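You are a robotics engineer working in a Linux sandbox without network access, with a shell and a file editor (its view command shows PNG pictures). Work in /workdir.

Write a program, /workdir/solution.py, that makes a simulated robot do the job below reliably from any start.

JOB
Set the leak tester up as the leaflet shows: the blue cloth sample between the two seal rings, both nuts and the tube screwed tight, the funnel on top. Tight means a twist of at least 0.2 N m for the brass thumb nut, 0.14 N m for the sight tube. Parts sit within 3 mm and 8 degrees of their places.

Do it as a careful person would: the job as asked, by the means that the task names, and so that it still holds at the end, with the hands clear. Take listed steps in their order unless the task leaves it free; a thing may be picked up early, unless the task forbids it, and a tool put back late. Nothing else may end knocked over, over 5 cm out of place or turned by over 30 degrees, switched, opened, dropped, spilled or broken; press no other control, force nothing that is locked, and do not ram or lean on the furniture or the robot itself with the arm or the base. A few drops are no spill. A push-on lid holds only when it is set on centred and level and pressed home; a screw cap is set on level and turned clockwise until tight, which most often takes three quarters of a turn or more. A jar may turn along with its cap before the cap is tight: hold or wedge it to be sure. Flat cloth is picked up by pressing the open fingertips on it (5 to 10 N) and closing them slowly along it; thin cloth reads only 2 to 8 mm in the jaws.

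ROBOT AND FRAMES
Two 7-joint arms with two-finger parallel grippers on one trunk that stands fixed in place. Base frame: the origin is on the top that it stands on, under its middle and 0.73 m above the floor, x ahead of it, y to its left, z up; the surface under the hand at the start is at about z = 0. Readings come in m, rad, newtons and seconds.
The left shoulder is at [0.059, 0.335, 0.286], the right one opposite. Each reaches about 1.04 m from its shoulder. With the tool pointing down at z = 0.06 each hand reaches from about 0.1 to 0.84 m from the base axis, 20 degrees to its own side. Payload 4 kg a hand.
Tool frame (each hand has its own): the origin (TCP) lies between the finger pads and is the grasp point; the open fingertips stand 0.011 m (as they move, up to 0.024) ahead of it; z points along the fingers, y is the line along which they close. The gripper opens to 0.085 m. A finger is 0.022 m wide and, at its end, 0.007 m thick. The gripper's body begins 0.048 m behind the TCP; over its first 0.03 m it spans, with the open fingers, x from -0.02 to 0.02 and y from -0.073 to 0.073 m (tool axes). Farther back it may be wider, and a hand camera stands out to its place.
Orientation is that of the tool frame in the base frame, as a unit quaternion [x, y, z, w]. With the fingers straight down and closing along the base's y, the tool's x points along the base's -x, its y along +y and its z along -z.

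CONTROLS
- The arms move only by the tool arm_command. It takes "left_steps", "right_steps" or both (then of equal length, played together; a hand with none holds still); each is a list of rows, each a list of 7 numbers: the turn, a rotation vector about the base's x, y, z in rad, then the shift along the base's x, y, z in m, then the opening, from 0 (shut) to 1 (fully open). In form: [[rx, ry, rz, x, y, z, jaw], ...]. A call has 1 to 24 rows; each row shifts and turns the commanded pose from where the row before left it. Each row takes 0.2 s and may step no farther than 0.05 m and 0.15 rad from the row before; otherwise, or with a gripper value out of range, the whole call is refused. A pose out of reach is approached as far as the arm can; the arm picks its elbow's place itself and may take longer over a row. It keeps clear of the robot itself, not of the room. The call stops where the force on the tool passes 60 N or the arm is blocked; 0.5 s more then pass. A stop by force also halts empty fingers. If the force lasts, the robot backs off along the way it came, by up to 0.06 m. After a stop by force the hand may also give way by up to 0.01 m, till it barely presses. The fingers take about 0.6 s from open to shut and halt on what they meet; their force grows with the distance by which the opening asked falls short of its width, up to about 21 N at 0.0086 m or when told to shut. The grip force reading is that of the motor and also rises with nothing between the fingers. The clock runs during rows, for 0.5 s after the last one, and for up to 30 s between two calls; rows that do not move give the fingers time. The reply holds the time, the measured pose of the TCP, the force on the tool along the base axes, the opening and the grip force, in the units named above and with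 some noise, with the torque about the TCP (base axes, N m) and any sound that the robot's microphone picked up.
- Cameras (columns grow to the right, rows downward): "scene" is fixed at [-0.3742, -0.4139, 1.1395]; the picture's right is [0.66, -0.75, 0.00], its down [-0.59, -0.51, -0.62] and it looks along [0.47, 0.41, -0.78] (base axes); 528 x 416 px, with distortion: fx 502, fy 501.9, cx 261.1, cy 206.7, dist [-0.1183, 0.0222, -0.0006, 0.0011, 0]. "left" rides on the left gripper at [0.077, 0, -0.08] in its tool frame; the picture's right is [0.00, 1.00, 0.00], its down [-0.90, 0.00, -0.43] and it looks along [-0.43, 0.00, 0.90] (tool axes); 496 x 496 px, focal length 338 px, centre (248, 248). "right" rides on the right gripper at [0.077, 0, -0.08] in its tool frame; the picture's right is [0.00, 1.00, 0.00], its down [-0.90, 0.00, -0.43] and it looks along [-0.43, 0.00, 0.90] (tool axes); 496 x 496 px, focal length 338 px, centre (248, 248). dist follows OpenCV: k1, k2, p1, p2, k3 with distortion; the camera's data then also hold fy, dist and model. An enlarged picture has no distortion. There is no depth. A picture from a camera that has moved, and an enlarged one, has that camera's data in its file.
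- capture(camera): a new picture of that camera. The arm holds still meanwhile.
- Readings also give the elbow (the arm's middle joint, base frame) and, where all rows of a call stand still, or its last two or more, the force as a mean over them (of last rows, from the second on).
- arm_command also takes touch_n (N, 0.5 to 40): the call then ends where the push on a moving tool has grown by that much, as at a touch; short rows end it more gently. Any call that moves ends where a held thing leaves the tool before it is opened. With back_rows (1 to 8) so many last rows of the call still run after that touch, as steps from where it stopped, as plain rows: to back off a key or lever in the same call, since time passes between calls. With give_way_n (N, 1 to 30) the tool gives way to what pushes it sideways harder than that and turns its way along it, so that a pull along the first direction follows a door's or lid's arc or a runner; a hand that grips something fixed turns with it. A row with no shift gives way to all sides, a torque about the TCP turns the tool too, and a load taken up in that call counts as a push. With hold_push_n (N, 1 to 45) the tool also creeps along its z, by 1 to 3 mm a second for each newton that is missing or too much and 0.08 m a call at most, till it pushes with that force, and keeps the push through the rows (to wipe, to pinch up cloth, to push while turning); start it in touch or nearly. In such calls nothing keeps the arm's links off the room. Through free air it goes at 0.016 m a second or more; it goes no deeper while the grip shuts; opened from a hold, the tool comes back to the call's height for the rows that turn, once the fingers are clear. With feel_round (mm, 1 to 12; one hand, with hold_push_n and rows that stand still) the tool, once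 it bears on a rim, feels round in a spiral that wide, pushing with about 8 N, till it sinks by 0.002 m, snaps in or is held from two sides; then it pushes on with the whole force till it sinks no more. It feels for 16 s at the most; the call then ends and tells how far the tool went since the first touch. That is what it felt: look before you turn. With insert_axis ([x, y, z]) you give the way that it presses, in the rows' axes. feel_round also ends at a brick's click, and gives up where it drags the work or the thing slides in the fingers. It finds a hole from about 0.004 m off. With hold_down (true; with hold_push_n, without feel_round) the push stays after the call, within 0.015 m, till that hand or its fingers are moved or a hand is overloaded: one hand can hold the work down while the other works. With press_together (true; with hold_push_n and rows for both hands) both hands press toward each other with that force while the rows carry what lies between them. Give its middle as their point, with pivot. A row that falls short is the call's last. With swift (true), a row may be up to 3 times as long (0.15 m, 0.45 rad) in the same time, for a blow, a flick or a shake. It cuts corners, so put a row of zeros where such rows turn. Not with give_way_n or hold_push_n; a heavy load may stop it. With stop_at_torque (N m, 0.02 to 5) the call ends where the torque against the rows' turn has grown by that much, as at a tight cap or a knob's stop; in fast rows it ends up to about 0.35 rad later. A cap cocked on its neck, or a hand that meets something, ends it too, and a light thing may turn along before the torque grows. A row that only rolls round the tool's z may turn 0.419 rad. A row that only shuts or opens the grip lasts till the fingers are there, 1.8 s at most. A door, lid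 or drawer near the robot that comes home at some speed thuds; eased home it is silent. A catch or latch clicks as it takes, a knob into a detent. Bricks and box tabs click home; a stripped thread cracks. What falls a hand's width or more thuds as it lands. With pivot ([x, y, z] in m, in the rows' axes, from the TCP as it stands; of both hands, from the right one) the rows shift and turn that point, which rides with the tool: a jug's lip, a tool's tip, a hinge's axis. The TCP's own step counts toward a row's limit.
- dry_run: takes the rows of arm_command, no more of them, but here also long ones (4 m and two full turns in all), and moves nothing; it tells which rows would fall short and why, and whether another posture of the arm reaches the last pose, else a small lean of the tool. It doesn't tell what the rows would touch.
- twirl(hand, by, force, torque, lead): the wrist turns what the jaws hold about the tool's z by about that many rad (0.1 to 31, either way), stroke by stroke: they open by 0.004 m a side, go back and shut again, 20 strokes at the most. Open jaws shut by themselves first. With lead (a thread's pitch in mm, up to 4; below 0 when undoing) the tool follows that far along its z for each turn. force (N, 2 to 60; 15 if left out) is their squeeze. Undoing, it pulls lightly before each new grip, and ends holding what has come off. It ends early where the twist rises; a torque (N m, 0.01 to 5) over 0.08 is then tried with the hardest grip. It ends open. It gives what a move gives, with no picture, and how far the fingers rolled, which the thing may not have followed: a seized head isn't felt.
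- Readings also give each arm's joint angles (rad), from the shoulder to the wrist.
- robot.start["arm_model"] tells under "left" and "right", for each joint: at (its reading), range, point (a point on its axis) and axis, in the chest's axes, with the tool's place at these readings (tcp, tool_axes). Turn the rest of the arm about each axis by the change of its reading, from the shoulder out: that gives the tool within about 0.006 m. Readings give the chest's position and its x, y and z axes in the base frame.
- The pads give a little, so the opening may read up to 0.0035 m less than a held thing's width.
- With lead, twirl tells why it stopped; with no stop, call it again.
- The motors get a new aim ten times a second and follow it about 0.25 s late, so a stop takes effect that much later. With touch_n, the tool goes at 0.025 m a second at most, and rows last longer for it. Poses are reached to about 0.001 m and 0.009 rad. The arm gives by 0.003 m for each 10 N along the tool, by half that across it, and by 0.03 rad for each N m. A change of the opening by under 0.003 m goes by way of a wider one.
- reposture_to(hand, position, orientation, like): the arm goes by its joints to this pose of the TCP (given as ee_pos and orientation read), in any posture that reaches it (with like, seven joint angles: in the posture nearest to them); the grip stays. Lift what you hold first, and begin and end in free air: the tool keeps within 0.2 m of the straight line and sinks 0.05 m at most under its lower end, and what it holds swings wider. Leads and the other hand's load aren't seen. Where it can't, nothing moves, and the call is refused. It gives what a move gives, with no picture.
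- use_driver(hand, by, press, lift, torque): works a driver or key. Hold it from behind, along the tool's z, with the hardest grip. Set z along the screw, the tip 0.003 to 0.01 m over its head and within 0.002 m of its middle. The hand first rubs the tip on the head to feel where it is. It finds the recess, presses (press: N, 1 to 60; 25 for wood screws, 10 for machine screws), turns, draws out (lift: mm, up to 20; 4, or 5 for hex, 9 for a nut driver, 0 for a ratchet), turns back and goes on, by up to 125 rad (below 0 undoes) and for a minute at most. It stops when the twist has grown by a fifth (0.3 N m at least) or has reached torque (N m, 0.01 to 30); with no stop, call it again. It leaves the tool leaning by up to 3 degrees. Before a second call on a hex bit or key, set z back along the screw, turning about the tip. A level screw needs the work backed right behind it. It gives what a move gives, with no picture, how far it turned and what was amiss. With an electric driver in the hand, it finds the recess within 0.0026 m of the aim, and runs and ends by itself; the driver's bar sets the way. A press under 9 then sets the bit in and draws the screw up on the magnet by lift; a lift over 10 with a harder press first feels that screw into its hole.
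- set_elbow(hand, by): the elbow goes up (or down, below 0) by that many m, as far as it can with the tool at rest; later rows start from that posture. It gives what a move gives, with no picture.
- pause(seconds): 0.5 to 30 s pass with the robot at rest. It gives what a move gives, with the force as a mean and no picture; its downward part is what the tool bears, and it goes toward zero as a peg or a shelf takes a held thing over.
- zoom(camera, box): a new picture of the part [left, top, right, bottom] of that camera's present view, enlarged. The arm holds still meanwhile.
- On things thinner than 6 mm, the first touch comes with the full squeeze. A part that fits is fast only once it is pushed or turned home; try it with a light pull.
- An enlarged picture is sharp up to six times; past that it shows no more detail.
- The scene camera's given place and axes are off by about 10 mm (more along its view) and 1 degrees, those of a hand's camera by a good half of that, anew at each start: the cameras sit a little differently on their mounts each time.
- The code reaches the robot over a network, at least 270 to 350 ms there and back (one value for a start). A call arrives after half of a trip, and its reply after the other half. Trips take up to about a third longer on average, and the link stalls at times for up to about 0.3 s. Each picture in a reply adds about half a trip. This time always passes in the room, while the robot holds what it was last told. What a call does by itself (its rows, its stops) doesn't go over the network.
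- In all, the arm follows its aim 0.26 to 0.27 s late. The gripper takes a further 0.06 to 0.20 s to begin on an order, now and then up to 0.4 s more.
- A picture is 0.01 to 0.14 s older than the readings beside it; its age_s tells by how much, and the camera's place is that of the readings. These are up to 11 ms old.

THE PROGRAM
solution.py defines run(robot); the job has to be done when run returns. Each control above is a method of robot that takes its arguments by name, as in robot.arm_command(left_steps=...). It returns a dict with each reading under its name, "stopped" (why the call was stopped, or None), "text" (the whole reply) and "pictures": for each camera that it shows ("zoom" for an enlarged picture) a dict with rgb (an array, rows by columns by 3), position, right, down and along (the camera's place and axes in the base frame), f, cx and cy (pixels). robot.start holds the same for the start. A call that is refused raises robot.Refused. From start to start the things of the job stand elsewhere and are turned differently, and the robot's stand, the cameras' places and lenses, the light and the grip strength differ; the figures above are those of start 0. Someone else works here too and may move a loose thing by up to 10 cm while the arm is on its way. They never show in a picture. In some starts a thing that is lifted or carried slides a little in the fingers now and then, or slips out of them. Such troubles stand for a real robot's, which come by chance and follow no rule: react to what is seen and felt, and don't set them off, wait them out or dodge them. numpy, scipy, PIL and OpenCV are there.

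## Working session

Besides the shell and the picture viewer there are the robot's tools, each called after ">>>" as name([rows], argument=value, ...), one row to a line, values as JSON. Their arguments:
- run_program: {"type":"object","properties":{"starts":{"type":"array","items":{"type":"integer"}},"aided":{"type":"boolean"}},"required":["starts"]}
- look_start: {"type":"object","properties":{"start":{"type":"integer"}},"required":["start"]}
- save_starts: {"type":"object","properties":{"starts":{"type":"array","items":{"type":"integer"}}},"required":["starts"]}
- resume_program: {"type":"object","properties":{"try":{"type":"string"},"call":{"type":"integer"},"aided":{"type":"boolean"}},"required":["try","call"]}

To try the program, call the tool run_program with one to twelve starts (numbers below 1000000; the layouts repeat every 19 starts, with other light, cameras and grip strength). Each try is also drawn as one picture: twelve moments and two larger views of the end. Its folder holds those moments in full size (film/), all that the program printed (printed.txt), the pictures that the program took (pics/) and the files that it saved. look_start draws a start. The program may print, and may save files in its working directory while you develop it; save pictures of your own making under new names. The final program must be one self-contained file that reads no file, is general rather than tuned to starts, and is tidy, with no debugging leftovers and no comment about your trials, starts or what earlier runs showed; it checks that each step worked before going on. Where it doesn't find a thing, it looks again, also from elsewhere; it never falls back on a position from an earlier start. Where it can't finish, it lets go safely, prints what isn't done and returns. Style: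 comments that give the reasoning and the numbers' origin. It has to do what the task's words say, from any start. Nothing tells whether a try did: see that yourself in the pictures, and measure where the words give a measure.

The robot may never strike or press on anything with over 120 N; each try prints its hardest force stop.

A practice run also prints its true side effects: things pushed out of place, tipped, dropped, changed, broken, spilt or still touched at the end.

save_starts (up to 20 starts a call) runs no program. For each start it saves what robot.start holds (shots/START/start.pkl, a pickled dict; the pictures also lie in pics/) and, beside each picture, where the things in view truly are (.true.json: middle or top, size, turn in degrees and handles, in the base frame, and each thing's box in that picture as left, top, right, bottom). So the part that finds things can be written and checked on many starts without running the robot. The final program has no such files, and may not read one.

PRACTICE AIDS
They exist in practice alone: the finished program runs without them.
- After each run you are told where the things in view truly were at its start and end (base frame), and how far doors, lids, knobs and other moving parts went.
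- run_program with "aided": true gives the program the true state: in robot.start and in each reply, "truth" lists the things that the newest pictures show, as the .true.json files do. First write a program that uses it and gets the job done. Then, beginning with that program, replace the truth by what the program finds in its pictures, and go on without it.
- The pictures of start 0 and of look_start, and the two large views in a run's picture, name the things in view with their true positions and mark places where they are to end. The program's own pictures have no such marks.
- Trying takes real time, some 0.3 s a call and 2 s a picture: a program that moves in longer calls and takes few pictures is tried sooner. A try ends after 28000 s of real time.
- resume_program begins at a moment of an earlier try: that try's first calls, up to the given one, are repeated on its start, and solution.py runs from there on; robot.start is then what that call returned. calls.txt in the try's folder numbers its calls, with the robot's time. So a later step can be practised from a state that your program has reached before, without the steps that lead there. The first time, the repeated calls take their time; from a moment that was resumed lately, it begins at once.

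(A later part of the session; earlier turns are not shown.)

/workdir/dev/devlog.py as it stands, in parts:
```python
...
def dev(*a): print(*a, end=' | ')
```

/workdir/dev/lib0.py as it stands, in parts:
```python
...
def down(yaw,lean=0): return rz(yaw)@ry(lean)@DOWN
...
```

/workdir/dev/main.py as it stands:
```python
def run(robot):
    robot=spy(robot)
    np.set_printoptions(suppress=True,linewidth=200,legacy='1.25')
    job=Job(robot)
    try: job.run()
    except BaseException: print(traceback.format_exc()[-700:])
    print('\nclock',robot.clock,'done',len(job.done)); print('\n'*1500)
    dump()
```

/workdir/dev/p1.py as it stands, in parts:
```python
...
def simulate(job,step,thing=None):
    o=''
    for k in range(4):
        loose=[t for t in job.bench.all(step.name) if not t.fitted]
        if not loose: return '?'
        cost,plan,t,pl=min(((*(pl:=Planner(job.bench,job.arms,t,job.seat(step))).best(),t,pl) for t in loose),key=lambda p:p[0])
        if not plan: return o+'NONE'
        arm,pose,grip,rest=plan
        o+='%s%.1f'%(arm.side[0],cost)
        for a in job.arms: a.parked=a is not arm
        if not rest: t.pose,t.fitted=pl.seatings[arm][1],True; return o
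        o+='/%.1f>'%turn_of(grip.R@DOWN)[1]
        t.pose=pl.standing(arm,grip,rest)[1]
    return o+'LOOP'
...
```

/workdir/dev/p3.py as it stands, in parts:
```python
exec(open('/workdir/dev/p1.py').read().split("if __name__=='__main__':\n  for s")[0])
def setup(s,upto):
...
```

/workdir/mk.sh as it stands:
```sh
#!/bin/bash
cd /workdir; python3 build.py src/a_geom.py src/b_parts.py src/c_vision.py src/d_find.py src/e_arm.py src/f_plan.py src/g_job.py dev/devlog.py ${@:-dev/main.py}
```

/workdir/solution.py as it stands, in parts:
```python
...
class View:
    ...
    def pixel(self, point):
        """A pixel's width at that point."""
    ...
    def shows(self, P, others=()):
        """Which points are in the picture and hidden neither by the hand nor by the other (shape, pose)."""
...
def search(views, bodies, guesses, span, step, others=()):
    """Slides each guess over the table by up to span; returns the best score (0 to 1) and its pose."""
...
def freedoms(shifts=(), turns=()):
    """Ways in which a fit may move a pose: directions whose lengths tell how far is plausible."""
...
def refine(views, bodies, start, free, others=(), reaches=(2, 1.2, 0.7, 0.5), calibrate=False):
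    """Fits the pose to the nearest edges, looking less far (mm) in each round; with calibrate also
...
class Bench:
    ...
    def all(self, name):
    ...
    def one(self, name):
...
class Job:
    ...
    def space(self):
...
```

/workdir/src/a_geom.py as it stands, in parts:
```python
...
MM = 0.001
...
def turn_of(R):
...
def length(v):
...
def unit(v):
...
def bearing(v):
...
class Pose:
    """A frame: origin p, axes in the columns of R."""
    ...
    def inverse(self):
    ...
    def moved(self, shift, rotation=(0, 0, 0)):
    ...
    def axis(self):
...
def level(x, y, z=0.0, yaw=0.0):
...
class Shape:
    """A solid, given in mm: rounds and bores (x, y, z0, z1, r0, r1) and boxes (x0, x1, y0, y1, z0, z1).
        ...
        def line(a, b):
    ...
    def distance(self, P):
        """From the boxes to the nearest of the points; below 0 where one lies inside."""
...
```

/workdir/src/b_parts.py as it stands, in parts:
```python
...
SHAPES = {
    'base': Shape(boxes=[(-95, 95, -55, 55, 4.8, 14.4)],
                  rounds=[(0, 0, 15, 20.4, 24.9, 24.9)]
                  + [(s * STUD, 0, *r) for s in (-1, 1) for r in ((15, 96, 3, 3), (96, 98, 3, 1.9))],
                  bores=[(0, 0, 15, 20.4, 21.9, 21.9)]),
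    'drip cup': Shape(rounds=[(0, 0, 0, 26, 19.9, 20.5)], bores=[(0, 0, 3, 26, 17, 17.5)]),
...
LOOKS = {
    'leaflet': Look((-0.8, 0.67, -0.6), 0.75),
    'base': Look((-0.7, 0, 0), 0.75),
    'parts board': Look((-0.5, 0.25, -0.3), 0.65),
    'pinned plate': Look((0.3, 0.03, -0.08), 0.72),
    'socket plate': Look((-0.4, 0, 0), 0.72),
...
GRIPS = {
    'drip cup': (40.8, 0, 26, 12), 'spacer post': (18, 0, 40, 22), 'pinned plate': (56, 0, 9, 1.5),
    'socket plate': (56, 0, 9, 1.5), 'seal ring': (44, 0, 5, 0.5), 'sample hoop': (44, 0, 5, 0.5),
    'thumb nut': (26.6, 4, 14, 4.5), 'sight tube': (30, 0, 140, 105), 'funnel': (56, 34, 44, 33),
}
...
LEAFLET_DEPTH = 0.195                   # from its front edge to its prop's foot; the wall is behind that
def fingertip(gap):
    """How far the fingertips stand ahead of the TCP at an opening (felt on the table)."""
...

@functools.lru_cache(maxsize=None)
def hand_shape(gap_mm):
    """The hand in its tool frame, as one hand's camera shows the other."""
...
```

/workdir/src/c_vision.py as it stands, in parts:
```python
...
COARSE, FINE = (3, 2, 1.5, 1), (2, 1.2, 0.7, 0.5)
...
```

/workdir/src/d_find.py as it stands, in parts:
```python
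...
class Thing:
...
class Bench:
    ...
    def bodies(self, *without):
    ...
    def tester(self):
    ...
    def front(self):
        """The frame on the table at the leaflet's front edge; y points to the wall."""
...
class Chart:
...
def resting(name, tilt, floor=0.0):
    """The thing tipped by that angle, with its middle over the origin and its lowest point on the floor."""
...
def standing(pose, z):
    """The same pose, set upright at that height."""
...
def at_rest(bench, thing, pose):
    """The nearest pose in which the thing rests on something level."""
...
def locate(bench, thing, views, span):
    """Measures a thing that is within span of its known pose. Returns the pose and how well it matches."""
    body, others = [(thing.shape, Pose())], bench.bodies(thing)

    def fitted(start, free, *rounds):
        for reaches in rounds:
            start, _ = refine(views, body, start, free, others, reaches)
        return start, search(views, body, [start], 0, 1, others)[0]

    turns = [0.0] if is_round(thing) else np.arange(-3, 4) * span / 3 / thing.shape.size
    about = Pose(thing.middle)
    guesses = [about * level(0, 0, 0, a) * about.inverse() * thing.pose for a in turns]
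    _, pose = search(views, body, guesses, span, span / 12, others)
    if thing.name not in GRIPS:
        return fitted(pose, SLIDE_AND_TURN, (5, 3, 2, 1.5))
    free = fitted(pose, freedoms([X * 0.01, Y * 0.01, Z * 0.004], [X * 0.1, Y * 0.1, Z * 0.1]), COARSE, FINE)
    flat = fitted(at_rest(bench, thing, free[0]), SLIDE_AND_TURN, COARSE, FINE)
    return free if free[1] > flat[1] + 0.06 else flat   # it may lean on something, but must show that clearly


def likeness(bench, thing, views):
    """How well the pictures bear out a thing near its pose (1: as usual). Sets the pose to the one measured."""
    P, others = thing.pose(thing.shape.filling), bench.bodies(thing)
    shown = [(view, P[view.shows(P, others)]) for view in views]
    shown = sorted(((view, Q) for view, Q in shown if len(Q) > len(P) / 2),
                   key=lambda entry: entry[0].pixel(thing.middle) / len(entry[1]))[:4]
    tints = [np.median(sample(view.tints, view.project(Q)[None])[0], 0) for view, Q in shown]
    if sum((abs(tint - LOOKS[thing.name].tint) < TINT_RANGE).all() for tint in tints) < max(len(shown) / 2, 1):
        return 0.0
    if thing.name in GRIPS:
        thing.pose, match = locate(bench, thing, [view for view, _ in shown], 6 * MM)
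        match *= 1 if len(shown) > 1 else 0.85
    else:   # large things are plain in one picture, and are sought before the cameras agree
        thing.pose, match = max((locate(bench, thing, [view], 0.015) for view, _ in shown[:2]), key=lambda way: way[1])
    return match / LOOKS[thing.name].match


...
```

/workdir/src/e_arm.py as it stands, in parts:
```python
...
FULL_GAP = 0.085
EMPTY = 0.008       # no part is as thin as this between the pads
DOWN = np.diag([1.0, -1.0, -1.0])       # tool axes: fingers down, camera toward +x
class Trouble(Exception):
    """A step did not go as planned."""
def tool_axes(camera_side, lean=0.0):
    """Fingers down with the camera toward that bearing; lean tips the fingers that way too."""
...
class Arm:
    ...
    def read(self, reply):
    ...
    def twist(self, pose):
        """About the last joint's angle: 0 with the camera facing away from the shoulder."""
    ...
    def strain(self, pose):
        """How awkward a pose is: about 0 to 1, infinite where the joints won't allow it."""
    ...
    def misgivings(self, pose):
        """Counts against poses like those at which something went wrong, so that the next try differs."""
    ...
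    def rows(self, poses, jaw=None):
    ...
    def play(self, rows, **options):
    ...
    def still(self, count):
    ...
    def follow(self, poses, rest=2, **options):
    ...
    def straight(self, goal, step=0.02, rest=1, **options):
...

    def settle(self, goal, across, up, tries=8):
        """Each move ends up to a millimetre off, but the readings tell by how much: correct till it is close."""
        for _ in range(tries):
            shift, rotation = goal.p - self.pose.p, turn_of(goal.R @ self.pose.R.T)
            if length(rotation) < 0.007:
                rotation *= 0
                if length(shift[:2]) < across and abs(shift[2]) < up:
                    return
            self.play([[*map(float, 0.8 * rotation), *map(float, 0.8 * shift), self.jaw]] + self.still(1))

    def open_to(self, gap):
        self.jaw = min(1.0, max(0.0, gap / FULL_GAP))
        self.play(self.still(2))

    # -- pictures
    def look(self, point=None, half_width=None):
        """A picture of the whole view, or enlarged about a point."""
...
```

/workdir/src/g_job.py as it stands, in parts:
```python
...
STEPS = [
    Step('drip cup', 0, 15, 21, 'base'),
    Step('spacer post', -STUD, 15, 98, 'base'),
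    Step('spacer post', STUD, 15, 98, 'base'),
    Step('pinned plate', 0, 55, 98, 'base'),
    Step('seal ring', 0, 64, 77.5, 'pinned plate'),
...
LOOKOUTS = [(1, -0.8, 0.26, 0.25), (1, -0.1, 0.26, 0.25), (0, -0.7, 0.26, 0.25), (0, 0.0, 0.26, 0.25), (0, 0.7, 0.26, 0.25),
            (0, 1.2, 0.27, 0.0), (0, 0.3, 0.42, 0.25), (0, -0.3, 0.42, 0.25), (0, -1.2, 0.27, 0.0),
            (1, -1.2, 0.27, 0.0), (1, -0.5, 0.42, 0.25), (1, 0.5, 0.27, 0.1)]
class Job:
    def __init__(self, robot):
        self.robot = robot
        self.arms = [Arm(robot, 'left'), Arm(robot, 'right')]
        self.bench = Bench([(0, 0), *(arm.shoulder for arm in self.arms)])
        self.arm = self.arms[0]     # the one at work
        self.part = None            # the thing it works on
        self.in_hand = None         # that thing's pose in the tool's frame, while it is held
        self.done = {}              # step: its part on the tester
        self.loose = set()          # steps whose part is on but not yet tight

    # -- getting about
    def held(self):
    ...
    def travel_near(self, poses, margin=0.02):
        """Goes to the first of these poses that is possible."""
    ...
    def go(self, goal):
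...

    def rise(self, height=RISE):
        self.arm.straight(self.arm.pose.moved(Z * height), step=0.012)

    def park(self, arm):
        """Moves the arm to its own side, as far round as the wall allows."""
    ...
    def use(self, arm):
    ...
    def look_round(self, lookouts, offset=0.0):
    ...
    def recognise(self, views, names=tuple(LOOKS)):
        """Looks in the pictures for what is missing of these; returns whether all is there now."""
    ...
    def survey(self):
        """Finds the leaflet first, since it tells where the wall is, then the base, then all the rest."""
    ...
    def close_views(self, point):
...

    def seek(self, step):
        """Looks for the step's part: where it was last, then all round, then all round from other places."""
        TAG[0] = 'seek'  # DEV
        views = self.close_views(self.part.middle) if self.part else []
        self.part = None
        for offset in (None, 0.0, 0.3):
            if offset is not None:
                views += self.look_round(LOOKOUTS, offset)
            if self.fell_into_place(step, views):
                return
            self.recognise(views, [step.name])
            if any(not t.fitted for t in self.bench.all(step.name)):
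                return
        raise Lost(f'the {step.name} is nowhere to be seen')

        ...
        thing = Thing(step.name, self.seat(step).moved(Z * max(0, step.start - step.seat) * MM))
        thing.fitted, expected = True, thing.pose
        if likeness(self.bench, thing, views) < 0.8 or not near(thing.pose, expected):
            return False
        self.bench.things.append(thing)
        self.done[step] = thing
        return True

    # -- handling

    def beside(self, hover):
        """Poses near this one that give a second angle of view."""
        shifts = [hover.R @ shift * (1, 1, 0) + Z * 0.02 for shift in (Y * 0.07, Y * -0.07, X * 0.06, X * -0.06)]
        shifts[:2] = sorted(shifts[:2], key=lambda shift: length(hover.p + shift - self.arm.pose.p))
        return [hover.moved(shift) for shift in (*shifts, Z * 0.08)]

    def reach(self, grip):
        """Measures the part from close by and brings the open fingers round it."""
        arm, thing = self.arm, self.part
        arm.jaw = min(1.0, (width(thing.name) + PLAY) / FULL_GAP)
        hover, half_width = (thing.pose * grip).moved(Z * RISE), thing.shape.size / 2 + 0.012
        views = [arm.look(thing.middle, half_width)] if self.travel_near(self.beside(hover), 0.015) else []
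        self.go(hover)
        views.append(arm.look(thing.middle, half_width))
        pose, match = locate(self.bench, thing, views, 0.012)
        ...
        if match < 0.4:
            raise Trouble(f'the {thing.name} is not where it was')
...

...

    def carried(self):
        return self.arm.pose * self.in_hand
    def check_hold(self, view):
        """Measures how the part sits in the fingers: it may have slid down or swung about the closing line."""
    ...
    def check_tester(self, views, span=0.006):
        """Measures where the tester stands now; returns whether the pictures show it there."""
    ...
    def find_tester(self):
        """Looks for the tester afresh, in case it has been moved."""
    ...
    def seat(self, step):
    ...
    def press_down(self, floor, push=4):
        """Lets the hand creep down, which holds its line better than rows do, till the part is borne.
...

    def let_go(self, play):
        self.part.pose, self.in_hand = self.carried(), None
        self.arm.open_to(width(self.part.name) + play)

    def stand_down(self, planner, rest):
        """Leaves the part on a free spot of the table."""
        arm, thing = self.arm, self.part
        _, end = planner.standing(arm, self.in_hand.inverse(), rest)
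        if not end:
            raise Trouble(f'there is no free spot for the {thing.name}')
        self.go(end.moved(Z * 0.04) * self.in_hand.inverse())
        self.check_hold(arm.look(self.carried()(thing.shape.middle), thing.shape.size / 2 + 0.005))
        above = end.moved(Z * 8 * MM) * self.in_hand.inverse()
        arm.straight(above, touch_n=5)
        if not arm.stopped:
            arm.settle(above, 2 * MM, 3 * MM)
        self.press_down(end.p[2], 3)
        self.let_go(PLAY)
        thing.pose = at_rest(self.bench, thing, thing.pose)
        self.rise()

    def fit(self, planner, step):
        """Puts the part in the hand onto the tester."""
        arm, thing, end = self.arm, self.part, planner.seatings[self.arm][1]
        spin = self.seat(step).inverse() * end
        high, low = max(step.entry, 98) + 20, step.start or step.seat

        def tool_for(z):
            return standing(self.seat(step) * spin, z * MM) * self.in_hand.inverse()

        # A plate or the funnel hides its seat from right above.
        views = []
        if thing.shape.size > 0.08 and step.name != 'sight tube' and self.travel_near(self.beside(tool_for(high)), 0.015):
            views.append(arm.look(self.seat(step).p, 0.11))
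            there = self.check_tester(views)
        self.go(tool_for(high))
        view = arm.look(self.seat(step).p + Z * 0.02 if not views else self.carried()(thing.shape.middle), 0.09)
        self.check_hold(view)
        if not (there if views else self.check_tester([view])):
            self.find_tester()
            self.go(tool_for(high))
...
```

View /workdir/v/a.png

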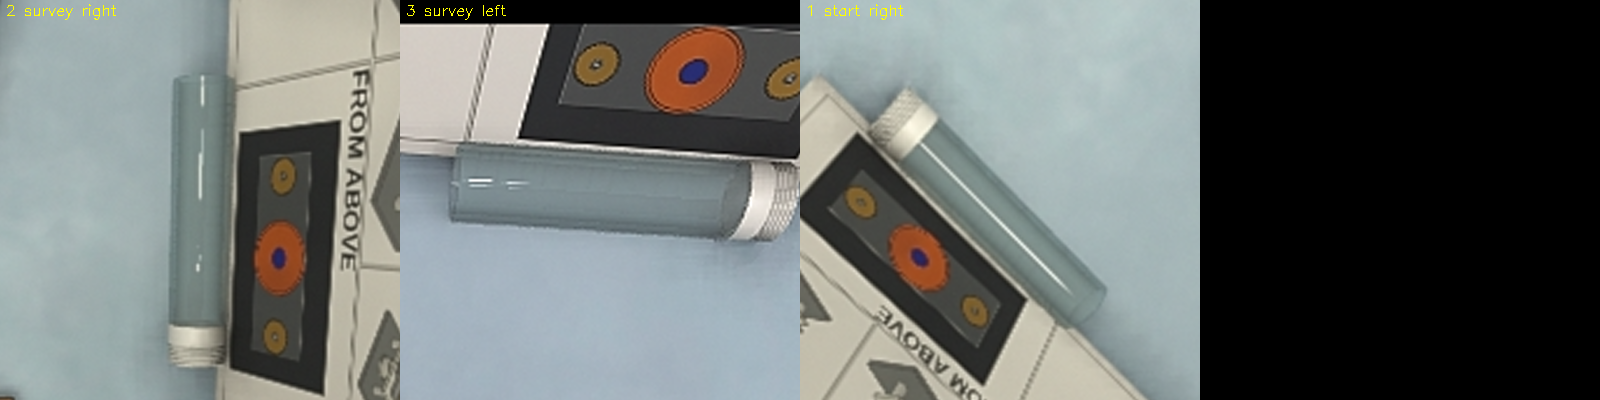

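```bash
cd /workdir && cp -r src old/src_1845 && cat > src/f_plan.py <<'E'


# ---------------------------------------------------------------- planning

WIDE = 16 * MM          # the jaws open this much wider than the part to take it ...
NARROW = 8 * MM         # ... and this much on the tester, or where there is no room for more
RISE = 0.055            # the hand comes down from this height, and leaves so
PAD = 11 * MM           # half a finger's width
NO_WAY = math.inf, None
# Where else a long part can be gripped, from the usual place.
OFF_CENTRE = {'sight tube': (Z * -0.045, Z * -0.085), 'pinned plate': (X * 0.035, X * -0.035),
              'socket plate': (X * 0.035, X * -0.035)}


class Plan(typing.NamedTuple):
    arm: Arm
    pose: Pose          # the part's, among those in which it looks the same
    grip: Pose          # the tool in the part's frame
    play: float
    rest: Pose = None   # how it is to be left on a free spot, unless it is seated at once


def width(name):
    return GRIPS[name][0] * MM


def tilt_of(tool):
    return math.acos(np.clip(-tool.axis[2], -1, 1))


def way_out(tool):
    """Upward, as far as that keeps a part midway between the fingers."""
    return unit(Z - tool.R[:, 1] * tool.R[2, 1])


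def grip_on(name, lean=0.0, rests=(), play=WIDE):
    """The tool's pose in the part's frame: it closes along the part's y and leans about that line.

    It is drawn back till the fingertips clear the floor when the part rests in each of those poses.
    None if that leaves under 3 mm of the part's axis between the pads.
    """
    size, low, high, tips = np.array(GRIPS[name]) * MM
    R, end = tool_axes(0.0, lean), fingertip(size)
    grip = Pose(Z * (tips + PAD) + R[:, 2] * (PAD - end), R)
    if not rests:
        return grip
    corners = [(x, side * y / 2, fingertip(gap)) for x in (-PAD, PAD) for side in (-1, 1)
               for gap, y in ((size, size), (size + play, size + play + 14 * MM))]
    for pose in rests:
        out, floor = way_out(pose * grip), min((SHAPES[name].skin @ pose.R[2]).min(), 0) + pose.p[2]
        grip = grip.moved(out @ pose.R / out[2] * max(0, floor + 0.4 * MM - (pose * grip)(corners)[:, 2].min()))
    x, _, z = grip.local(np.outer(np.arange(low, high, MM), Z)).T
    return grip if ((abs(x) < PAD - MM) & (z < end) & (z > end - 0.035)).sum() >= 3 else None


def spins(name, pose):
    """The poses in which the part looks the same; for a round one, beginning with its y level."""
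    if 'plate' in name:
        return [pose, pose * level(0, 0, 0, math.pi)]
    return [pose * level(0, 0, 0, bearing(pose.R[2]) + i * math.pi / 12) for i in range(24)]


def cheapest(options, further=lambda way: 0):
    """The best of the options (cost, way) once further(way), which is slow to work out, is added."""
    best = NO_WAY
    for cost, way in sorted(options, key=lambda option: option[0]):
        if cost >= best[0]:
            break
        best = min(best, (cost + further(way), way), key=lambda option: option[0])
    return best


class Space:
    """The free space of the bench, with some things left out."""

    def __init__(self, bench, *without):
        self.points = np.vstack([pose(shape.skin) for shape, pose in bench.bodies(*without)])
        self.front = bench.front()

    def clearance(self, tool, gap, load=None, from_above=False):
        """Between the hand, with a load (shape, pose in the tool's frame), and the things or the wall.

        To a hand that comes from above, only what reaches higher than its fingertips matters.
        """
        hand = hand_shape(round(gap / MM))
        corners = tool(hand.corners)
        clear = LEAFLET_DEPTH - self.front.local(corners)[:, 1].max() - 0.01 if self.front else 1.0
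        points = self.points[self.points[:, 2] > corners[:, 2].min() - 0.3 * MM] if from_above else self.points
        for shape, pose in [(hand, tool)] + ([(load[0].crate, tool * load[1])] if load else []):
            local = pose.local(points)
            near = ((local > shape.low - 0.03) & (local < shape.high + 0.03)).all(1)
            clear = min(clear, shape.distance(local[near]))
        return clear

    def tightness(self, tool, gap):
        """What speaks against bringing the open hand down to this pose. The hand's shape is taken
        generously and it comes down by touch, so a graze is dear but not ruled out."""
        hand = hand_shape(round(gap / MM))
        if tool(hand.corners[8 * FINGER_BOXES:])[:, 2].min() < 0.012:    # camera and body, on a leaning hand
            return math.inf
        clear = min(self.clearance(tool.moved(way_out(tool) * h), gap, from_above=True) for h in (0, RISE / 2, RISE))
        return math.inf if clear < -1.5 * MM else 3 * max(0, 1 - clear / (12 * MM)) ** 2 + 8 * (clear < 1.5 * MM)


def effort(arm, tool):
    """What speaks against this pose for the arm."""
    return max(arm.strain(tool), arm.strain(tool.moved(Z * RISE))) + arm.misgivings(tool) + tilt_of(tool) ** 2


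class Planner:
    """Chooses how to bring a part to its seat.

    Parts go onto the tester with the fingers straight down. A part that no arm can both take and seat
    like that (it lies on its side, or too near one shoulder or too far from the other) is first stood
    on a free spot of the table. One that is upside down or hemmed in is laid on a free spot before that.
    """

    def __init__(self, bench, arms, thing, seat):
        self.bench, self.arms, self.thing, self.name = bench, arms, thing, thing.name
        self.space = Space(bench, thing)
        grip = grip_on(self.name)
        self.seatings = {arm: cheapest([(effort(arm, pose * grip), pose) for pose in spins(self.name, seat)],
                                       lambda pose: self.space.tightness(pose * grip, width(self.name) + NARROW))
                         for arm in arms}
        self.takers = [arm for arm in arms if self.seatings[arm][1]]

    def takings(self, at, leans, rest=None, play=WIDE, shifts=(0,)):
        """The ways (cost, plan) to grip the part at that pose, as far as the arms' joints go."""
        for lean in leans:
            usual = grip_on(self.name, lean)
            tilt = tilt_of(rest * usual) if rest else 0.0
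            for pose in spins(self.name, at) if tilt < 1.2 else ():
                roll = abs((pose * usual).R[2, 1])
                if roll < 0.6 and tilt_of(pose * usual) < 1.2:
                    grip = grip_on(self.name, lean, (pose, rest or pose), play)
                    for arm, shift in itertools.product(self.arms, shifts) if grip else ():
                        cost = effort(arm, pose * grip.moved(shift)) + 2 * roll + tilt ** 2 + 0.3 * arm.parked
                        yield cost, Plan(arm, pose, grip.moved(shift), play, rest)

    def tightness(self, plan):
        return self.space.tightness(plan.pose * plan.grip, width(self.name) + plan.play)

    @functools.cached_property
    def spots(self):
        """Free places where an arm that can seat the part can take it. Between the things there is table."""
        grid = np.array([(x, y, 0) for x in np.arange(0.1, 0.6, 0.025) for y in np.arange(-0.3, 0.5, 0.025)])
        table = cv2.convexHull(self.space.points[:, :2].astype(np.float32))
        rooms = cKDTree(self.space.points[:, :2]).query(grid[:, :2])[0] - self.thing.shape.high[1]
        base, grip, spots = self.bench.one('base').pose.p, grip_on(self.name), []
        for p, room in zip(grid, rooms):
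            if room > 0.025 and cv2.pointPolygonTest(table, p[:2], True) > 0.03:
                cost = min(effort(arm, level(*p, bearing(p - arm.shoulder)) * grip) for arm in self.takers or self.arms)
                spots.append((cost + 20 * max(0, 0.06 - room) + length(p - base) + length(p - self.thing.pose.p), p))
        return sorted(spots, key=lambda spot: spot[0])[:40]

    def spot_for(self, arm, grip, rest):
        """The best free place to leave the part in that pose of rest: (cost, the part's pose)."""
        def tightness(end):
            gap, load = width(self.name) + WIDE, (self.thing.shape, grip.inverse())
            if self.space.clearance(end * grip, gap, load) < 0.015:
                return math.inf
            if end.axis[2] < 0.9 and cheapest(self.takings(end, LEANS[::2], resting(self.name, 0)), self.tightness)[0] > 4:
                return math.inf     # it could not be stood up from there
            return self.space.tightness(end * grip, gap)

        ends = [(cost, level(*p, i * math.pi / 6) * rest) for cost, p in self.spots for i in range(12)]
        options = sorted(((cost + effort(arm, end * grip), end) for cost, end in ends), key=lambda option: option[0])
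        return cheapest(options[:100], tightness)

    def relay(self, rests, *choices):
        """The best way to one of these poses of rest on a free spot."""
        def further(plan):
            cost = self.tightness(plan)
            return cost if cost == math.inf else cost + self.spot_for(plan.arm, plan.grip, plan.rest)[0]

        options = [option for rest in rests for option in self.takings(self.thing.pose, LEANS, rest, *choices)]
        reachable = sorted((option for option in options if option[0] < math.inf), key=lambda option: option[0])
        free = (option for option in reachable if self.tightness(option[1]) < math.inf)
        return cheapest(itertools.islice(free, 12), further)

    def best(self):
        """(cost, plan). Each further handling of the part counts 2."""
        options = [(cost + self.seatings[plan.arm][0] + (plan.play < WIDE), plan) for play in (WIDE, NARROW)
                   for cost, plan in self.takings(self.thing.pose, [0.0], None, play)]
        best = cheapest(options, self.tightness)
        upright = [resting(self.name, 0)] if self.thing.pose.axis[2] > -0.5 else []
        lying = [pose for tilt in LOOKS[self.name].tilts[1:2] if self.thing.pose.axis[2] < 0.8
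                 for pose in spins(self.name, resting(self.name, math.radians(tilt)))[::12]]
        shifts = 0, *OFF_CENTRE.get(self.name, ())
        for more, rests, *choices in ((2, upright), (4, upright, NARROW, shifts), (6, lying, NARROW, shifts)):
            if best[0] > more + 1 and self.takers:
                cost, plan = self.relay(rests, *choices)
                best = cheapest([best, (cost + more, plan)])
        return best
E
python3 - <<'E'
import re
p='/workdir/src/f_plan.py';s=open(p).read()
s=s.replace("NO_WAY = math.inf, None\n","NO_WAY = math.inf, None\nLEANS = np.arange(-30, 31) * 0.1\n");open(p,'w').write(s)
p='/workdir/src/b_parts.py';s=open(p).read()
a=s.index('@functools.lru_cache(maxsize=None)\ndef hand_shape')
s=s[:a]+'''FINGER_BOXES = 6


@functools.lru_cache(maxsize=None)
def hand_shape(gap_mm):
    """The hand in its tool frame, as one hand's camera shows the other."""
    w, tip = gap_mm / 2, fingertip(gap_mm * MM) / MM
    fingers = [(-half, half, *sorted((s * w, s * (w + thick))), tip - top, tip - end) for s in (-1, 1)
               for half, thick, top, end in ((11, 7.5, 10, 0), (11, 14, 40, 10), (18, 34, 72, 40))]
    return Shape(boxes=[
        *fingers,
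        (-20, 20, -73, 73, -102, -48),      # knuckles
        *((-x, x, -y, y, -340, -100) for x, y in ((38, 20), (31, 31), (20, 38))),     # the round wrist
        (38, 96, -15, 15, -126, -82),       # camera on its stalk
        (-58, -26, -18, 18, -120, -84),     # the block opposite
        (28, 74, -50, 50, -166, -138)])     # the wrist's sensor bar


@functools.lru_cache(maxsize=None)
def fingers_shape(gap_mm):
    """What of the hand its own camera sees, 1 mm larger all round."""
    return Shape(boxes=hand_shape(gap_mm).boxes[:FINGER_BOXES + 1] / MM + np.tile((-1, 1), 3))
'''
open(p,'w').write(s)
p='/workdir/dev/p1.py';s=open(p).read()
s=s.replace("arm,pose,grip,rest=plan","arm,pose,grip,play,rest=plan").replace("o+='/%.1f>'%turn_of(grip.R@DOWN)[1]","o+='/%.1f%s%s>'%(turn_of(grip.R@DOWN)[1],'n'*(play<WIDE),'R%.1f'%(pose*grip).R[2,1]*int(abs((pose*grip).R[2,1])>.1))").replace("pl.standing(","pl.spot_for(")
open(p,'w').write(s)
E
export OMP_NUM_THREADS=1; (python3 dev/p1.py 0 1 2 3 4 5 6 7 8 9 > /tmp/pa.txt 2>&1 & python3 dev/p1.py 10 11 12 13 14 15 16 17 18 > /tmp/pb.txt 2>&1; wait); cat /tmp/pa.txt /tmp/pb.txt
```

```text
0 r0.0 r0.0 r0.0 l3.6/0.5>r0.6 r0.3 l0.6 l0.3 l0.2 l0.0 l0.0 l0.0 l0.0 4s
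1 r0.1 r0.1 r0.5 r0.4 l1.2 l0.7 l0.7 l0.4 l0.0 r0.3 r0.0 l0.5 2s
2 l0.4 l0.3 r3.3/0.3>r0.1 r2.6/-0.2>r0.1 l0.8 l0.3 l1.4 l0.3 l0.1 l0.1 l0.0 l0.0 18s
3 r0.0 r0.1 r0.1 l3.6/0.4>r0.6 l0.6 l0.3 l0.7 l0.1 l0.1 l0.1 l0.0 l0.0 3s
4 r0.0 r0.2 l0.4 l3.6/0.5>r0.6 r0.3 r0.4 r0.4 l0.5 l0.0 l0.1 l0.0 r4.1/-0.5>l0.3 7s
5 r0.0 r0.1 r0.3 l1.2 l0.3 l0.3 l0.3 l0.1 r0.3 l0.4 r5.0/-0.9>r0.0 l0.3 10s
6 r2.5/-0.1>r0.1 r0.1 r0.2 l3.8/0.4>r0.9 r0.3 l2.9/0.0>r0.6 l3.0/0.0>r0.6 l3.9/0.4>r0.6 r0.0 l0.3 l5.7/0.7R0.3>l0.0 l0.0 31s
7 l0.0 l0.1 l2.3/0.0>r0.4 l0.4 l0.3 l0.3 l0.3 l0.2 l0.0 l0.1 l10.0/1.5nR-0.5>r6.0/-1.1>r0.0 l0.3 34s
8 r0.0 r0.1 r4.2/-0.7>r0.4 r0.3 l0.7 l0.2 l0.3 l0.3 l0.1 l0.3 l0.0 l0.0 20s
9 ? r0.1 r0.1 r2.6/-0.2>r0.3 r0.3 r0.5 l0.7 l0.3 l0.0 l0.3 l6.5/1.6n>r6.7/1.0R0.3>r0.3 r0.0 46s
10 r0.0 r0.1 l0.4 l3.2/0.4>r0.4 r0.3 r0.5 l0.6 l0.3 l0.1 l0.1 r5.9/-0.9>r0.0 l0.3 8s
11 l3.0/0.3>r0.3 r1.3 r2.5/0.3>r0.1 r1.3 l0.6 l0.6 l0.4 l0.2 r0.3 r0.4 r0.0 l0.3 17s
12 r0.0 r0.0 r0.1 l3.3/0.3>r0.7 r0.4 r0.6 l2.7/0.0>r0.6 l3.1/0.0>r0.7 r0.0 l2.6/0.0>r0.3 r0.0 r0.0 18s
13 r0.1 r0.1 r0.3 l4.7/0.7>r0.7 r0.4 l0.6 l0.3 l0.2 l0.0 l3.1/0.3>l0.0 l0.0 r4.8/-0.7>r0.0 20s
14 r0.0 l0.3 l3.3/0.3>l0.1 r0.7 r0.5 r0.4 l0.6 l0.4 l0.0 l0.0 l0.0 r0.3 15s
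15 l0.2 l0.1 l3.4/0.5>r0.4 r3.0/-0.3>r0.0 r0.3 l0.6 l0.3 l0.3 l0.0 l0.3 l0.0 r4.8/-0.5>r0.0 14s
16 l0.1 l0.1 r0.4 r2.8/-0.3>r0.3 r0.4 r0.3 r0.3 l0.6 l0.0 r0.4 r0.0 r0.0 3s
17 l0.0 l0.1 r0.4 l0.6 l0.3 l0.5 l0.7 l0.1 l0.0 l0.0 l0.2 r0.4 2s
18 r0.0 l0.4 l0.4 r1.1 r0.3 l0.6 l0.3 l0.2 l0.1 l0.1 l0.0 l0.0 2s
```

```bash
cd /workdir && for s in 1 2 5; do grep -a -i -A1 "twirl" runs/012_start$s/printed.txt | cut -c1-330 | head -14; echo; done; tail -5 runs/012_start2/calls.txt
```

```text
  twirl 92.4  j7 3.0 gap 39 [ 0.3  0.3 -0.6] [0.02 0.   0.03] 16.755 6
  twirl 89.5  j7 3.0 gap 41 [-0.3  0.  -0.4] [ 0.02 -0.02  0.  ] 15.708 6
  twirl 89.2  j7 3.1 gap 41 [-0.2 -0.1  1. ] [ 0.02  0.   -0.03] 12.741 5
  twirl 87.7  j7 3.1 gap 41 [0.8 0.3 0.4] [-0.02  0.02  0.  ] 12.566 5
  twirl 87.5 the twist at the wrist rose to the torqu j7 1.2 gap 41 [-0.4 -0.2  0. ] [-0.04  0.01  0.03] 3.84 4
  seated [-1.97  1.17  0.  ] 0.74
--
  twirl 103.9 the grip shut on nothing j7 -0.4 gap 0 [-0.3  0.3 -0.5] [0.   0.   0.01] 9.948 4
  seated [-0.68  1.79  0.  ] 0.2
--
  twirl 101.0 the grip shut on nothing j7 -0.2 gap 0 [-1.6 -0.6 -0.2] [ 0.01  0.01 -0.01] 3.316 2
  seated [0.52 0.45 0.  ] 0.14

  twirl 90.9  j7 3.1 gap 41 [ 0.1 -0.5 -0.1] [-0.01  0.03  0.02] 16.406 6
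  twirl 88.3  j7 3.1 gap 41 [ 0.2 -0.9 -0.1] [-0.02  0.02  0.03] 15.708 6
  twirl 86.6  j7 3.1 gap 41 [ 0.2 -0.7 -0.4] [-0.01 -0.01  0.03] 15.708 6
  twirl 85.8 the twist at the wrist rose to the torqu j7 2.3 gap 40 [ 0.2 -0.3  0.6] [ 0.02 -0.02  0.02] 11.99 6
  seated [-1.41  1.07  0.  ] 0.71
--
  twirl 102.5  j7 3.1 gap 40 [ 0.3 -0.3  0. ] [0.01 0.   0.  ] 17.453 6
  twirl 106.7 the grip shut on nothing j7 0.7 gap 0 [0.2 0.2 0.5] [0.   0.02 0.04] 9.425 4
  seated [ 0.11 -0.07  0.  ] 0.29
--
  twirl 100.5 the grip shut on nothing j7 -0.3 gap 0 [ 0.4 -0.6  0.4] [ 0.   -0.01  0.  ] 2.827 3
  seated [ 0.27 -0.01  0.  ] 0.23

  twirl 92.0  j7 -3.0 gap 40 [ 0.4 -0.2 -0.7] [0.02 0.01 0.  ] 15.882 6
  twirl 88.9  j7 -3.0 gap 40 [-0.2  0.2  0.8] [ 0.02 -0.01 -0.04] 15.708 6
  twirl 87.2  j7 -3.0 gap 39 [ 0.4  1.2 -0.2] [-0.01  0.   -0.03] 15.708 6
  twirl 85.4 the twist at the wrist rose to the torqu j7 -0.9 gap 39 [ 0.8 -1.  -0.1] [-0.01  0.01 -0.03] 12.898 7
  seated [0.7  1.17 0.  ] 0.6
--
  twirl 103.3  j7 3.0 gap 41 [-0.7 -0.1 -0.3] [ 0.01 -0.03 -0.03] 16.755 6
  twirl 107.1 the grip shut on nothing j7 0.6 gap 0 [-0.1 -0.6  0.6] [0.01 0.   0.  ] 6.283 3
  seated [-0.   -1.05  0.  ] 0.22
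--
  twirl 100.3 the grip shut on nothing j7 -0.3 gap 0 [ 0.4  0.1 -0.6] [ 0.02  0.02 -0.01] 3.316 2
  seated [-0.82  0.07  0.  ] 0.14

512 1399.7 s arm_command
513 1401.4 s arm_command
514 1402.9 s arm_command
515 1405.0 s arm_command
516 1405.4 s zoom
```

```bash
cd /workdir && python3 - <<'E'
p='/workdir/src/g_job.py';s=open(p).read()
def rep(a,b,n=1):
    global s
    assert s.count(a)>=1,a
    s=s.replace(a,b)
def between(a,b,new):
    global s
    i=s.index(a);j=s.index(b,i) if b else len(s)
    s=s[:i]+new+s[j:]
rep("""        self.in_hand = None         # that thing's pose in the tool's frame, while it is held
        self.done = {}              # step: its part on the tester
        self.loose = set()          # steps whose part is on but not yet tight
""","""        self.plan = None            # how
        self.in_hand = None         # that thing's pose in the tool's frame, while it is held
        self.fitted = {}            # step: its part on the tester
        self.tight = set()          # the steps whose part has been screwed tight
""")
rep("""    def rise(self, height=RISE):
        self.arm.straight(self.arm.pose.moved(Z * height), step=0.012)
""","""    def rise(self, height=RISE, **options):
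        self.arm.straight(self.arm.pose.moved(way_out(self.arm.pose) * height), step=0.012, **options)
""")
between("    def seek(self, step):","    # -- handling",'''    def review(self, views):
        """Follows up the loose things that these pictures should show and don't: they have been moved."""
        for thing in self.bench.others(*self.bench.tester(), *self.held()):
            if thing.name in LOOKS and showing(self.bench, thing, views):
                if likeness(self.bench, Thing(thing.name, thing.pose), views, thing) < 0.6:
                    dev('doubt', thing.name)  # DEV
                    self.bench.things.remove(thing)
                    if not self.recognise(views, [thing.name]):
                        self.bench.things.append(thing)     # till it is seen elsewhere, keep clear of its place

    def seek(self, step):
        """Looks for the step's part: where it was last, then all round, then all round from other places."""
        TAG[0] = 'seek'  # DEV
        views = self.close_views(self.part.middle) if self.part else []
        self.part = None
        for offset in (None, 0.0, 0.3):
            if offset is not None:
                views += self.look_round(LOOKOUTS, offset)
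                self.review(views)
            if self.fell_into_place(step, views) or self.recognise(views, [step.name]):
                return
        if all(thing.fitted for thing in self.bench.all(step.name)):
            raise Lost(f'the {step.name} is nowhere to be seen')

    def fell_into_place(self, step, views):
        thing = Thing(step.name, standing(self.seat(step), (step.start or step.seat) * MM))
        thing.fitted, expected = True, thing.pose
        if likeness(self.bench, thing, views) < 0.8 or not near(thing.pose, expected):
            return False
        self.bench.things.append(thing)
        self.fitted[step] = thing
        return True

''')
between("    def reach(self, grip):","    def carried(self):",'''    def reach(self, grip, play):
        """Measures the part from close by and brings the open fingers round it."""
        arm, thing = self.arm, self.part
        arm.jaw = min(1.0, (width(thing.name) + play) / FULL_GAP)
        out, half_width = way_out(thing.pose * grip), thing.shape.size / 2 + 0.012
        hover = (thing.pose * grip).moved(out * RISE)
        views = [arm.look(thing.middle, half_width)] if self.travel_near(self.beside(hover), 0.015) else []
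        self.go(hover)
        views.append(arm.look(thing.middle, half_width))
        pose, match = locate(self.bench, thing, views, 0.012)
        dev('found', ((pose.p - thing.pose.p) * 1e3).round(1), 'z %.1f' % (pose.p[2] * 1e3), pose.axis.round(2), round(match, 2))  # DEV
        if match < 0.4:
            raise Trouble(f'the {thing.name} is not where it was')
        thing.pose = pose
        grasp = pose * grip
        arm.settle(grasp.moved(out * RISE), 1.5 * MM, 5 * MM)
        arm.straight(grasp.moved(out * 2 * MM), touch_n=5)
        if arm.stopped and length(arm.pose.p - grasp.p) > 4 * MM:
            arm.failures.append(grasp)
            raise Trouble(f'the fingers met something on their way to the {thing.name}')
        arm.settle(grasp, 0.4 * MM, 0.5 * MM)

    def pick(self):
        arm, thing, planned = self.arm, self.part, self.plan.grip.inverse()
        self.reach(self.plan.grip, self.plan.play)
        seen = arm.pose.inverse() * thing.pose
        arm.open_to(0)
        dev('gap %.1f' % (arm.gap * 1e3), ((seen.p - planned.p) * 1e3).round(1), arm.force)  # DEV
        if not -5 * MM < arm.gap - width(thing.name) < 2 * MM:
            raise Trouble(f'the fingers closed to {arm.gap / MM:.0f} mm and not on the {thing.name}')
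        # Closing brings the part to the middle between the pads and squares it with them.
        in_hand = planned.moved((seen.p - planned.p) * (1, 0, 1))
        view, body, others = self.look_at_part(arm.pose * in_hand), [(thing.shape, Pose())], self.bench.bodies(thing)
        pose, _ = refine([view], body, arm.pose * in_hand, freedoms([arm.pose.R[:, 0] * (1, 1, 0) * MM]), others, COARSE + FINE)
        match = search([view], body, [pose], 0, 1, others)[0]
        dev('gripped', ((arm.pose.local(pose.p) - in_hand.p) * 1e3).round(1), round(match, 2))  # DEV
        if match < 0.3:
            raise Trouble(f'the {thing.name} is not between the fingers as planned')
        self.in_hand = arm.pose.inverse() * pose
        self.rise(0.012, touch_n=12)
        if arm.stopped:
            self.in_hand = None
            raise Trouble(f'the {thing.name} is stuck')
        self.rise(RISE - 0.012)

    def look_at_part(self, pose):
        return self.arm.look(pose(self.part.shape.middle), self.part.shape.size / 2 + 0.008)

''')
between("    def let_go(self, play):",None,'''    def let_go(self, play):
        self.part.pose, self.in_hand = self.carried(), None
        self.arm.open_to(width(self.part.name) + play)

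    def stand_down(self, planner, rest):
        """Leaves the part on a free spot of the table."""
        arm, thing = self.arm, self.part
        _, end = planner.spot_for(arm, self.in_hand.inverse(), rest)
        if not end:
            raise Trouble(f'there is no free spot for the {thing.name}')
        self.go(end.moved(Z * 0.04) * self.in_hand.inverse())
        self.check_hold(self.look_at_part(self.carried()))
        above = end.moved(Z * 8 * MM) * self.in_hand.inverse()
        arm.straight(above, touch_n=5)
        if not arm.stopped:
            arm.settle(above, 2 * MM, 3 * MM)
        self.press_down(end.p[2], 3)
        self.let_go(WIDE if thing.pose.axis[2] > 0.9 else NARROW)
        thing.pose = at_rest(self.bench, thing, thing.pose)
        self.rise()

    def fit(self, planner, step):
        """Puts the part in the hand onto the tester."""
        arm, thing, end = self.arm, self.part, planner.seatings[self.arm][1]
        spin = self.seat(step).inverse() * end
        high, low = max(step.entry, 98) + 20, step.start or step.seat

        def tool_for(z):
            return standing(self.seat(step) * spin, z * MM) * self.in_hand.inverse()

        # A plate or the funnel hides its seat from right above.
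        views = []
        if thing.shape.size > 0.08 and step.name != 'sight tube' and self.travel_near(self.beside(tool_for(high)), 0.015):
            views.append(arm.look(self.seat(step).p, 0.11))
            there = self.check_tester(views)
        self.go(tool_for(high))
        view = arm.look(self.seat(step).p + Z * 0.02 if not views else self.carried()(thing.shape.middle), 0.09)
        self.check_hold(view)
        if not (there if views else self.check_tester([view])):
            self.find_tester()
            self.go(tool_for(high))
        arm.settle(tool_for(high), 1.5 * MM, 5 * MM)
        arm.straight(tool_for(step.entry + 5), step=0.012)
        arm.settle(tool_for(step.entry + 5), 0.35 * MM, 1.5 * MM)
        short = self.press_down(low * MM)
        if short > 2 * MM:
            arm.play(arm.still(2), hold_push_n=8, feel_round=3)
            short = self.press_down(low * MM)
        if abs(short) > 2.5 * MM:
            arm.failures.append(arm.pose)
            raise Trouble(f'the {step.name} stops {short / MM:.0f} mm above its place')
        if step.twist:
            self.start_thread(step)
        else:
            self.let_go(NARROW)
            thing.pose, thing.fitted = self.seat(step) * spin, True
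            self.rise(max(RISE, (high - step.seat) * MM))
            self.check_seat(step)

    def check_seat(self, step):
        thing = self.part
        free = freedoms([X * 2 * MM, Y * 2 * MM], [X * 0.003, Y * 0.003, Z * 0.02])
        pose, fit = refine([self.look_at_part(thing.pose)], [(thing.shape, Pose())], thing.pose, free,
                           self.bench.bodies(thing), COARSE + FINE)
        dev('seated', ((pose.p - thing.pose.p) * 1e3)[:2].round(1), round(fit, 2))  # DEV
        if fit < 0.45 or not near(pose, thing.pose):
            raise Trouble(f'the {step.name} does not sit as it should')
        thing.pose = pose
        self.fitted[step] = thing

    # -- threads

    def start_thread(self, step):
        """Presses the part on, turns it back and then forward as far as the wrist goes, and tries it with a
        light pull: the tube would topple if the fingers let go of it before its thread has taken."""
        arm, thing, span = self.arm, self.part, 2.1
        for goal in (-span, span):
            axis, angle = Pose(self.carried().p), goal - arm.twist(arm.pose)
            poses = [axis.moved(0, -Z * a) * axis.inverse() * arm.pose for a in np.linspace(0, angle, 2 + int(abs(angle) / 0.3))]
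            arm.play(arm.rows(poses) + arm.still(2), hold_push_n=4, insert_axis=[0, 0, -1], stop_at_torque=step.twist)
            dev('spun %.1f' % (self.carried().p[2] * 1e3), arm.force, arm.moment, round(arm.twist(arm.pose), 1))  # DEV
        arm.straight(arm.pose.moved(Z * 7 * MM), step=1.5 * MM, touch_n=7)
        dev('pull %.1f' % (self.carried().p[2] * 1e3), arm.force)  # DEV
        if not arm.stopped:
            raise Trouble(f'the thread of the {step.name} has not taken')
        thing.pose = standing(self.seat(step), (step.start - step.pitch * span / math.pi) * MM)
        thing.fitted, self.fitted[step], self.in_hand = True, thing, None
        self.twirl(step)

    def twirl(self, step):
        """Screws the part between the fingers down and lifts the hand off it.

        The socket plate rocks on the rings, so a nut stops just short of it till the other nut is on.
        """
        arm, thing = self.arm, self.part
        alone = step.name == 'thumb nut' and sum(nut.fitted for nut in self.bench.all(step.name)) < 2
        lowest = step.seat + (0.4 if alone else -4)
        while (angle := (thing.pose.p[2] / MM - lowest) / step.pitch * 2 * math.pi) > 0.3 and step not in self.tight:
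            reply = self.robot.twirl(hand=arm.side, by=min(angle, 31), torque=step.twist, lead=step.pitch)
            arm.read(reply)
            arm.jaw = min(1.0, arm.gap / FULL_GAP + 0.01)
            thing.pose = thing.pose.moved(Z * -max(reply['fingers rolled'], 0.3) / (2 * math.pi) * step.pitch * MM)
            dev('twirl tool %.1f count %.1f' % ((arm.pose * grip_on(step.name).inverse()).p[2] * 1e3, thing.pose.p[2] * 1e3), (arm.stopped or '')[:45], reply['fingers rolled'], reply['strokes'], 'gap %.0f' % (arm.gap * 1e3))  # DEV
            if arm.stopped and 'torque' not in arm.stopped:
                raise Trouble(f'turning the {step.name}: {arm.stopped}')
            if arm.stopped:
                self.tight.add(step)
        if not (alone or step in self.tight):
            raise Trouble(f'the {step.name} turns without getting tight')
        arm.open_to(width(step.name) + WIDE)
        self.rise()
        self.check_seat(step)

    def tighten(self, step):
        self.part = self.fitted[step]
        self.tight.discard(step)
        planner = Planner(self.bench, self.arms, self.part, self.part.pose)
        if not planner.takers:
            raise Trouble(f'no hand gets at the {step.name}')
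        self.use(min(planner.takers, key=lambda arm: planner.seatings[arm][0] + 0.3 * arm.parked))
        dev('\\n%d' % self.robot.clock, 'tighten', self.arm.side)  # DEV
        TAG[0] = 'tighten'  # DEV
        self.part.pose = planner.seatings[self.arm][1]
        self.reach(grip_on(step.name), WIDE)
        self.twirl(step)

    # -- a step

    def attempt(self, step, regrip):
        if not self.in_hand:
            if all(t.fitted for t in self.bench.all(step.name)) or self.part not in [None, *self.bench.things]:
                self.seek(step)
                if step in self.fitted:
                    return
            plans = [(*Planner(self.bench, self.arms, t, self.seat(step)).best(), t)
                     for t in self.bench.all(step.name) if not t.fitted]
            cost, self.plan, self.part = min(plans, key=lambda plan: plan[0])
            if not self.plan:
                raise Trouble(f'no hand can take the {step.name} where it lies')
            self.part.pose = self.plan.pose
            dev('\\n%d' % self.robot.clock, step.name, self.plan.arm.side, 'relay' if self.plan.rest else '', 'cost %.1f lean %.1f' % (cost, turn_of(self.plan.grip.R @ DOWN)[1]), 'narrow' * (self.plan.play < WIDE))  # DEV
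            self.use(self.plan.arm)
            TAG[0] = 'pick ' + step.name  # DEV
            self.pick()
        TAG[0] = 'place ' + step.name  # DEV
        self.part.pose = self.carried()
        planner = Planner(self.bench, self.arms, self.part, self.seat(step))
        if self.plan.rest or regrip or self.arm not in planner.takers:
            self.stand_down(planner, self.plan.rest or resting(step.name, 0))
        else:
            self.fit(planner, step)

    def recover(self):
        """Gets the hand clear. A part that is neither in it nor on its thread may be anywhere now."""
        arm = self.arm
        if self.in_hand and arm.gap < EMPTY:
            self.part.pose, self.in_hand = self.carried(), None
        if not self.in_hand:
            arm.open_to(arm.gap + NARROW)
            if self.part in self.bench.things and self.part not in self.fitted.values():
                self.bench.things.remove(self.part)
        try:
            self.rise(max(0.03, 0.17 - arm.pose.p[2]))
        except Trouble:
            self.recover()

    def persist(self, step, action, finished):
        """Repeats the action, which is told how often it has failed, till the step is finished."""
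        failures = 0
        for _ in range(12):
            if finished():
                return
            try:
                action(failures)
            except Trouble as trouble:
                print(f'{step.name}: {trouble}')
                failures += 1
                self.recover()
        if not finished():
            raise Lost(f'the {step.name} has failed {failures} times')

    def assemble(self):
        self.survey()
        for step in STEPS:
            self.part = None
            self.persist(step, lambda failures: self.attempt(step, failures % 3 == 2), lambda: step in self.fitted)
            # Each nut that is tightened changes the other's load, so they get a second round.
            nuts = [other for other in STEPS if other.name == 'thumb nut']
            for screwed in nuts * 2 if step == nuts[-1] else [step] if step.name == 'sight tube' else []:
                if step.name == 'thumb nut':
                    self.tight.discard(screwed)
                self.persist(screwed, lambda _: self.tighten(screwed), lambda: screwed in self.tight)
        TAG[0] = 'end'  # DEV
        if not self.check_tester(self.close_views(self.bench.one('base').pose.p)):
            raise Lost('the finished tester does not look as it should')

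    def clear_away(self):
        """Puts down what the hand still holds and takes both hands away from the tester."""
        if self.in_hand:
            try:
                planner = Planner(self.bench, self.arms, self.part, self.part.pose)
                self.stand_down(planner, self.plan.rest or resting(self.part.name, 0))
            except Trouble:
                self.arm.straight(self.arm.pose.moved(Z * -self.arm.pose.p[2]), touch_n=3)
                self.let_go(WIDE)
                self.rise()
        for arm in self.arms:
            self.park(arm)

    def run(self):
        for stage in (self.assemble, self.clear_away):
            try:
                stage()
            except (Lost, Trouble, self.robot.Refused) as error:
                print(f'Stopped: {error}')
        left = [f'fit the {step.name}' for step in STEPS if step not in self.fitted]
        left += [f'tighten the {step.name}' for step in STEPS if step.twist and step not in self.tight]
        print('Not done: ' + ', '.join(left) if left else 'The leak tester is set up.')


class Lost(Exception):
    """The job can't go on."""


def near(pose, place):
    """Within what the job allows: 3 mm and 8 degrees."""
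    return length(pose.p - place.p) < 3 * MM and pose.axis @ place.axis > math.cos(math.radians(8))
''')
open(p,'w').write(s)

p='/workdir/src/d_find.py';s=open(p).read()
between("def likeness(","    tints = [",'''def showing(bench, thing, views, *without):
    """The four pictures that show most of a thing, each with the points of it that it shows."""
    P, others = thing.pose(thing.shape.filling), bench.bodies(thing, *without)
    shown = [(view, P[view.shows(P, others)]) for view in views]
    return sorted(((view, Q) for view, Q in shown if len(Q) > len(P) / 2),
                  key=lambda entry: entry[0].pixel(thing.middle) / len(entry[1]))[:4]


def likeness(bench, thing, views):
    """How well the pictures bear out a thing near its pose (1: as usual). Sets the pose to the one measured."""
    shown = showing(bench, thing, views)
''')
rep("def showing(bench, thing, views, *without):","def showing(bench, thing, views):")
rep("bench.bodies(thing, *without)","bench.bodies(thing)")
open(p,'w').write(s)

p='/workdir/src/g_job.py';s=open(p).read()
between("            if thing.name in LOOKS and showing(","    def seek(",'''            known = thing.pose
            if thing.name in LOOKS and showing(self.bench, thing, views) and likeness(self.bench, thing, views) < 0.6:
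                dev('doubt', thing.name)  # DEV
                self.bench.things.remove(thing)
                if not self.recognise(views, [thing.name]):
                    self.bench.things.append(thing)     # till it is seen elsewhere, keep clear of its place
            thing.pose = known

''')
open(p,'w').write(s)

p='/workdir/src/e_arm.py';s=open(p).read()
between("    def settle(","    def open_to",'''    def settle(self, goal, across, up, tries=8):
        """Each move ends up to a millimetre off, but the readings tell by how much: correct till it is close."""
        force = self.force
        for _ in range(tries):
            shift, rotation = goal.p - self.pose.p, turn_of(goal.R @ self.pose.R.T)
            if length(rotation) < 0.007:
                rotation *= 0
                if length(shift[:2]) < across and abs(shift[2]) < up:
                    return
            self.follow([self.pose, self.pose.moved(0.8 * shift, 0.8 * rotation)], rest=1)
            if length(self.force - force) > 6:      # it bears on something
                return

''')
open(p,'w').write(s)
p='/workdir/dev/main.py';s=open(p).read()
rep("len(job.done)","len(job.fitted)")
open(p,'w').write(s)
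E
./mk.sh && python3 -m pyflakes solution.py 2>&1 | head; grep -n "RELEASE\|PLAY\|self.done" solution.py
```

```text
python3.13: No module named pyflakes
```

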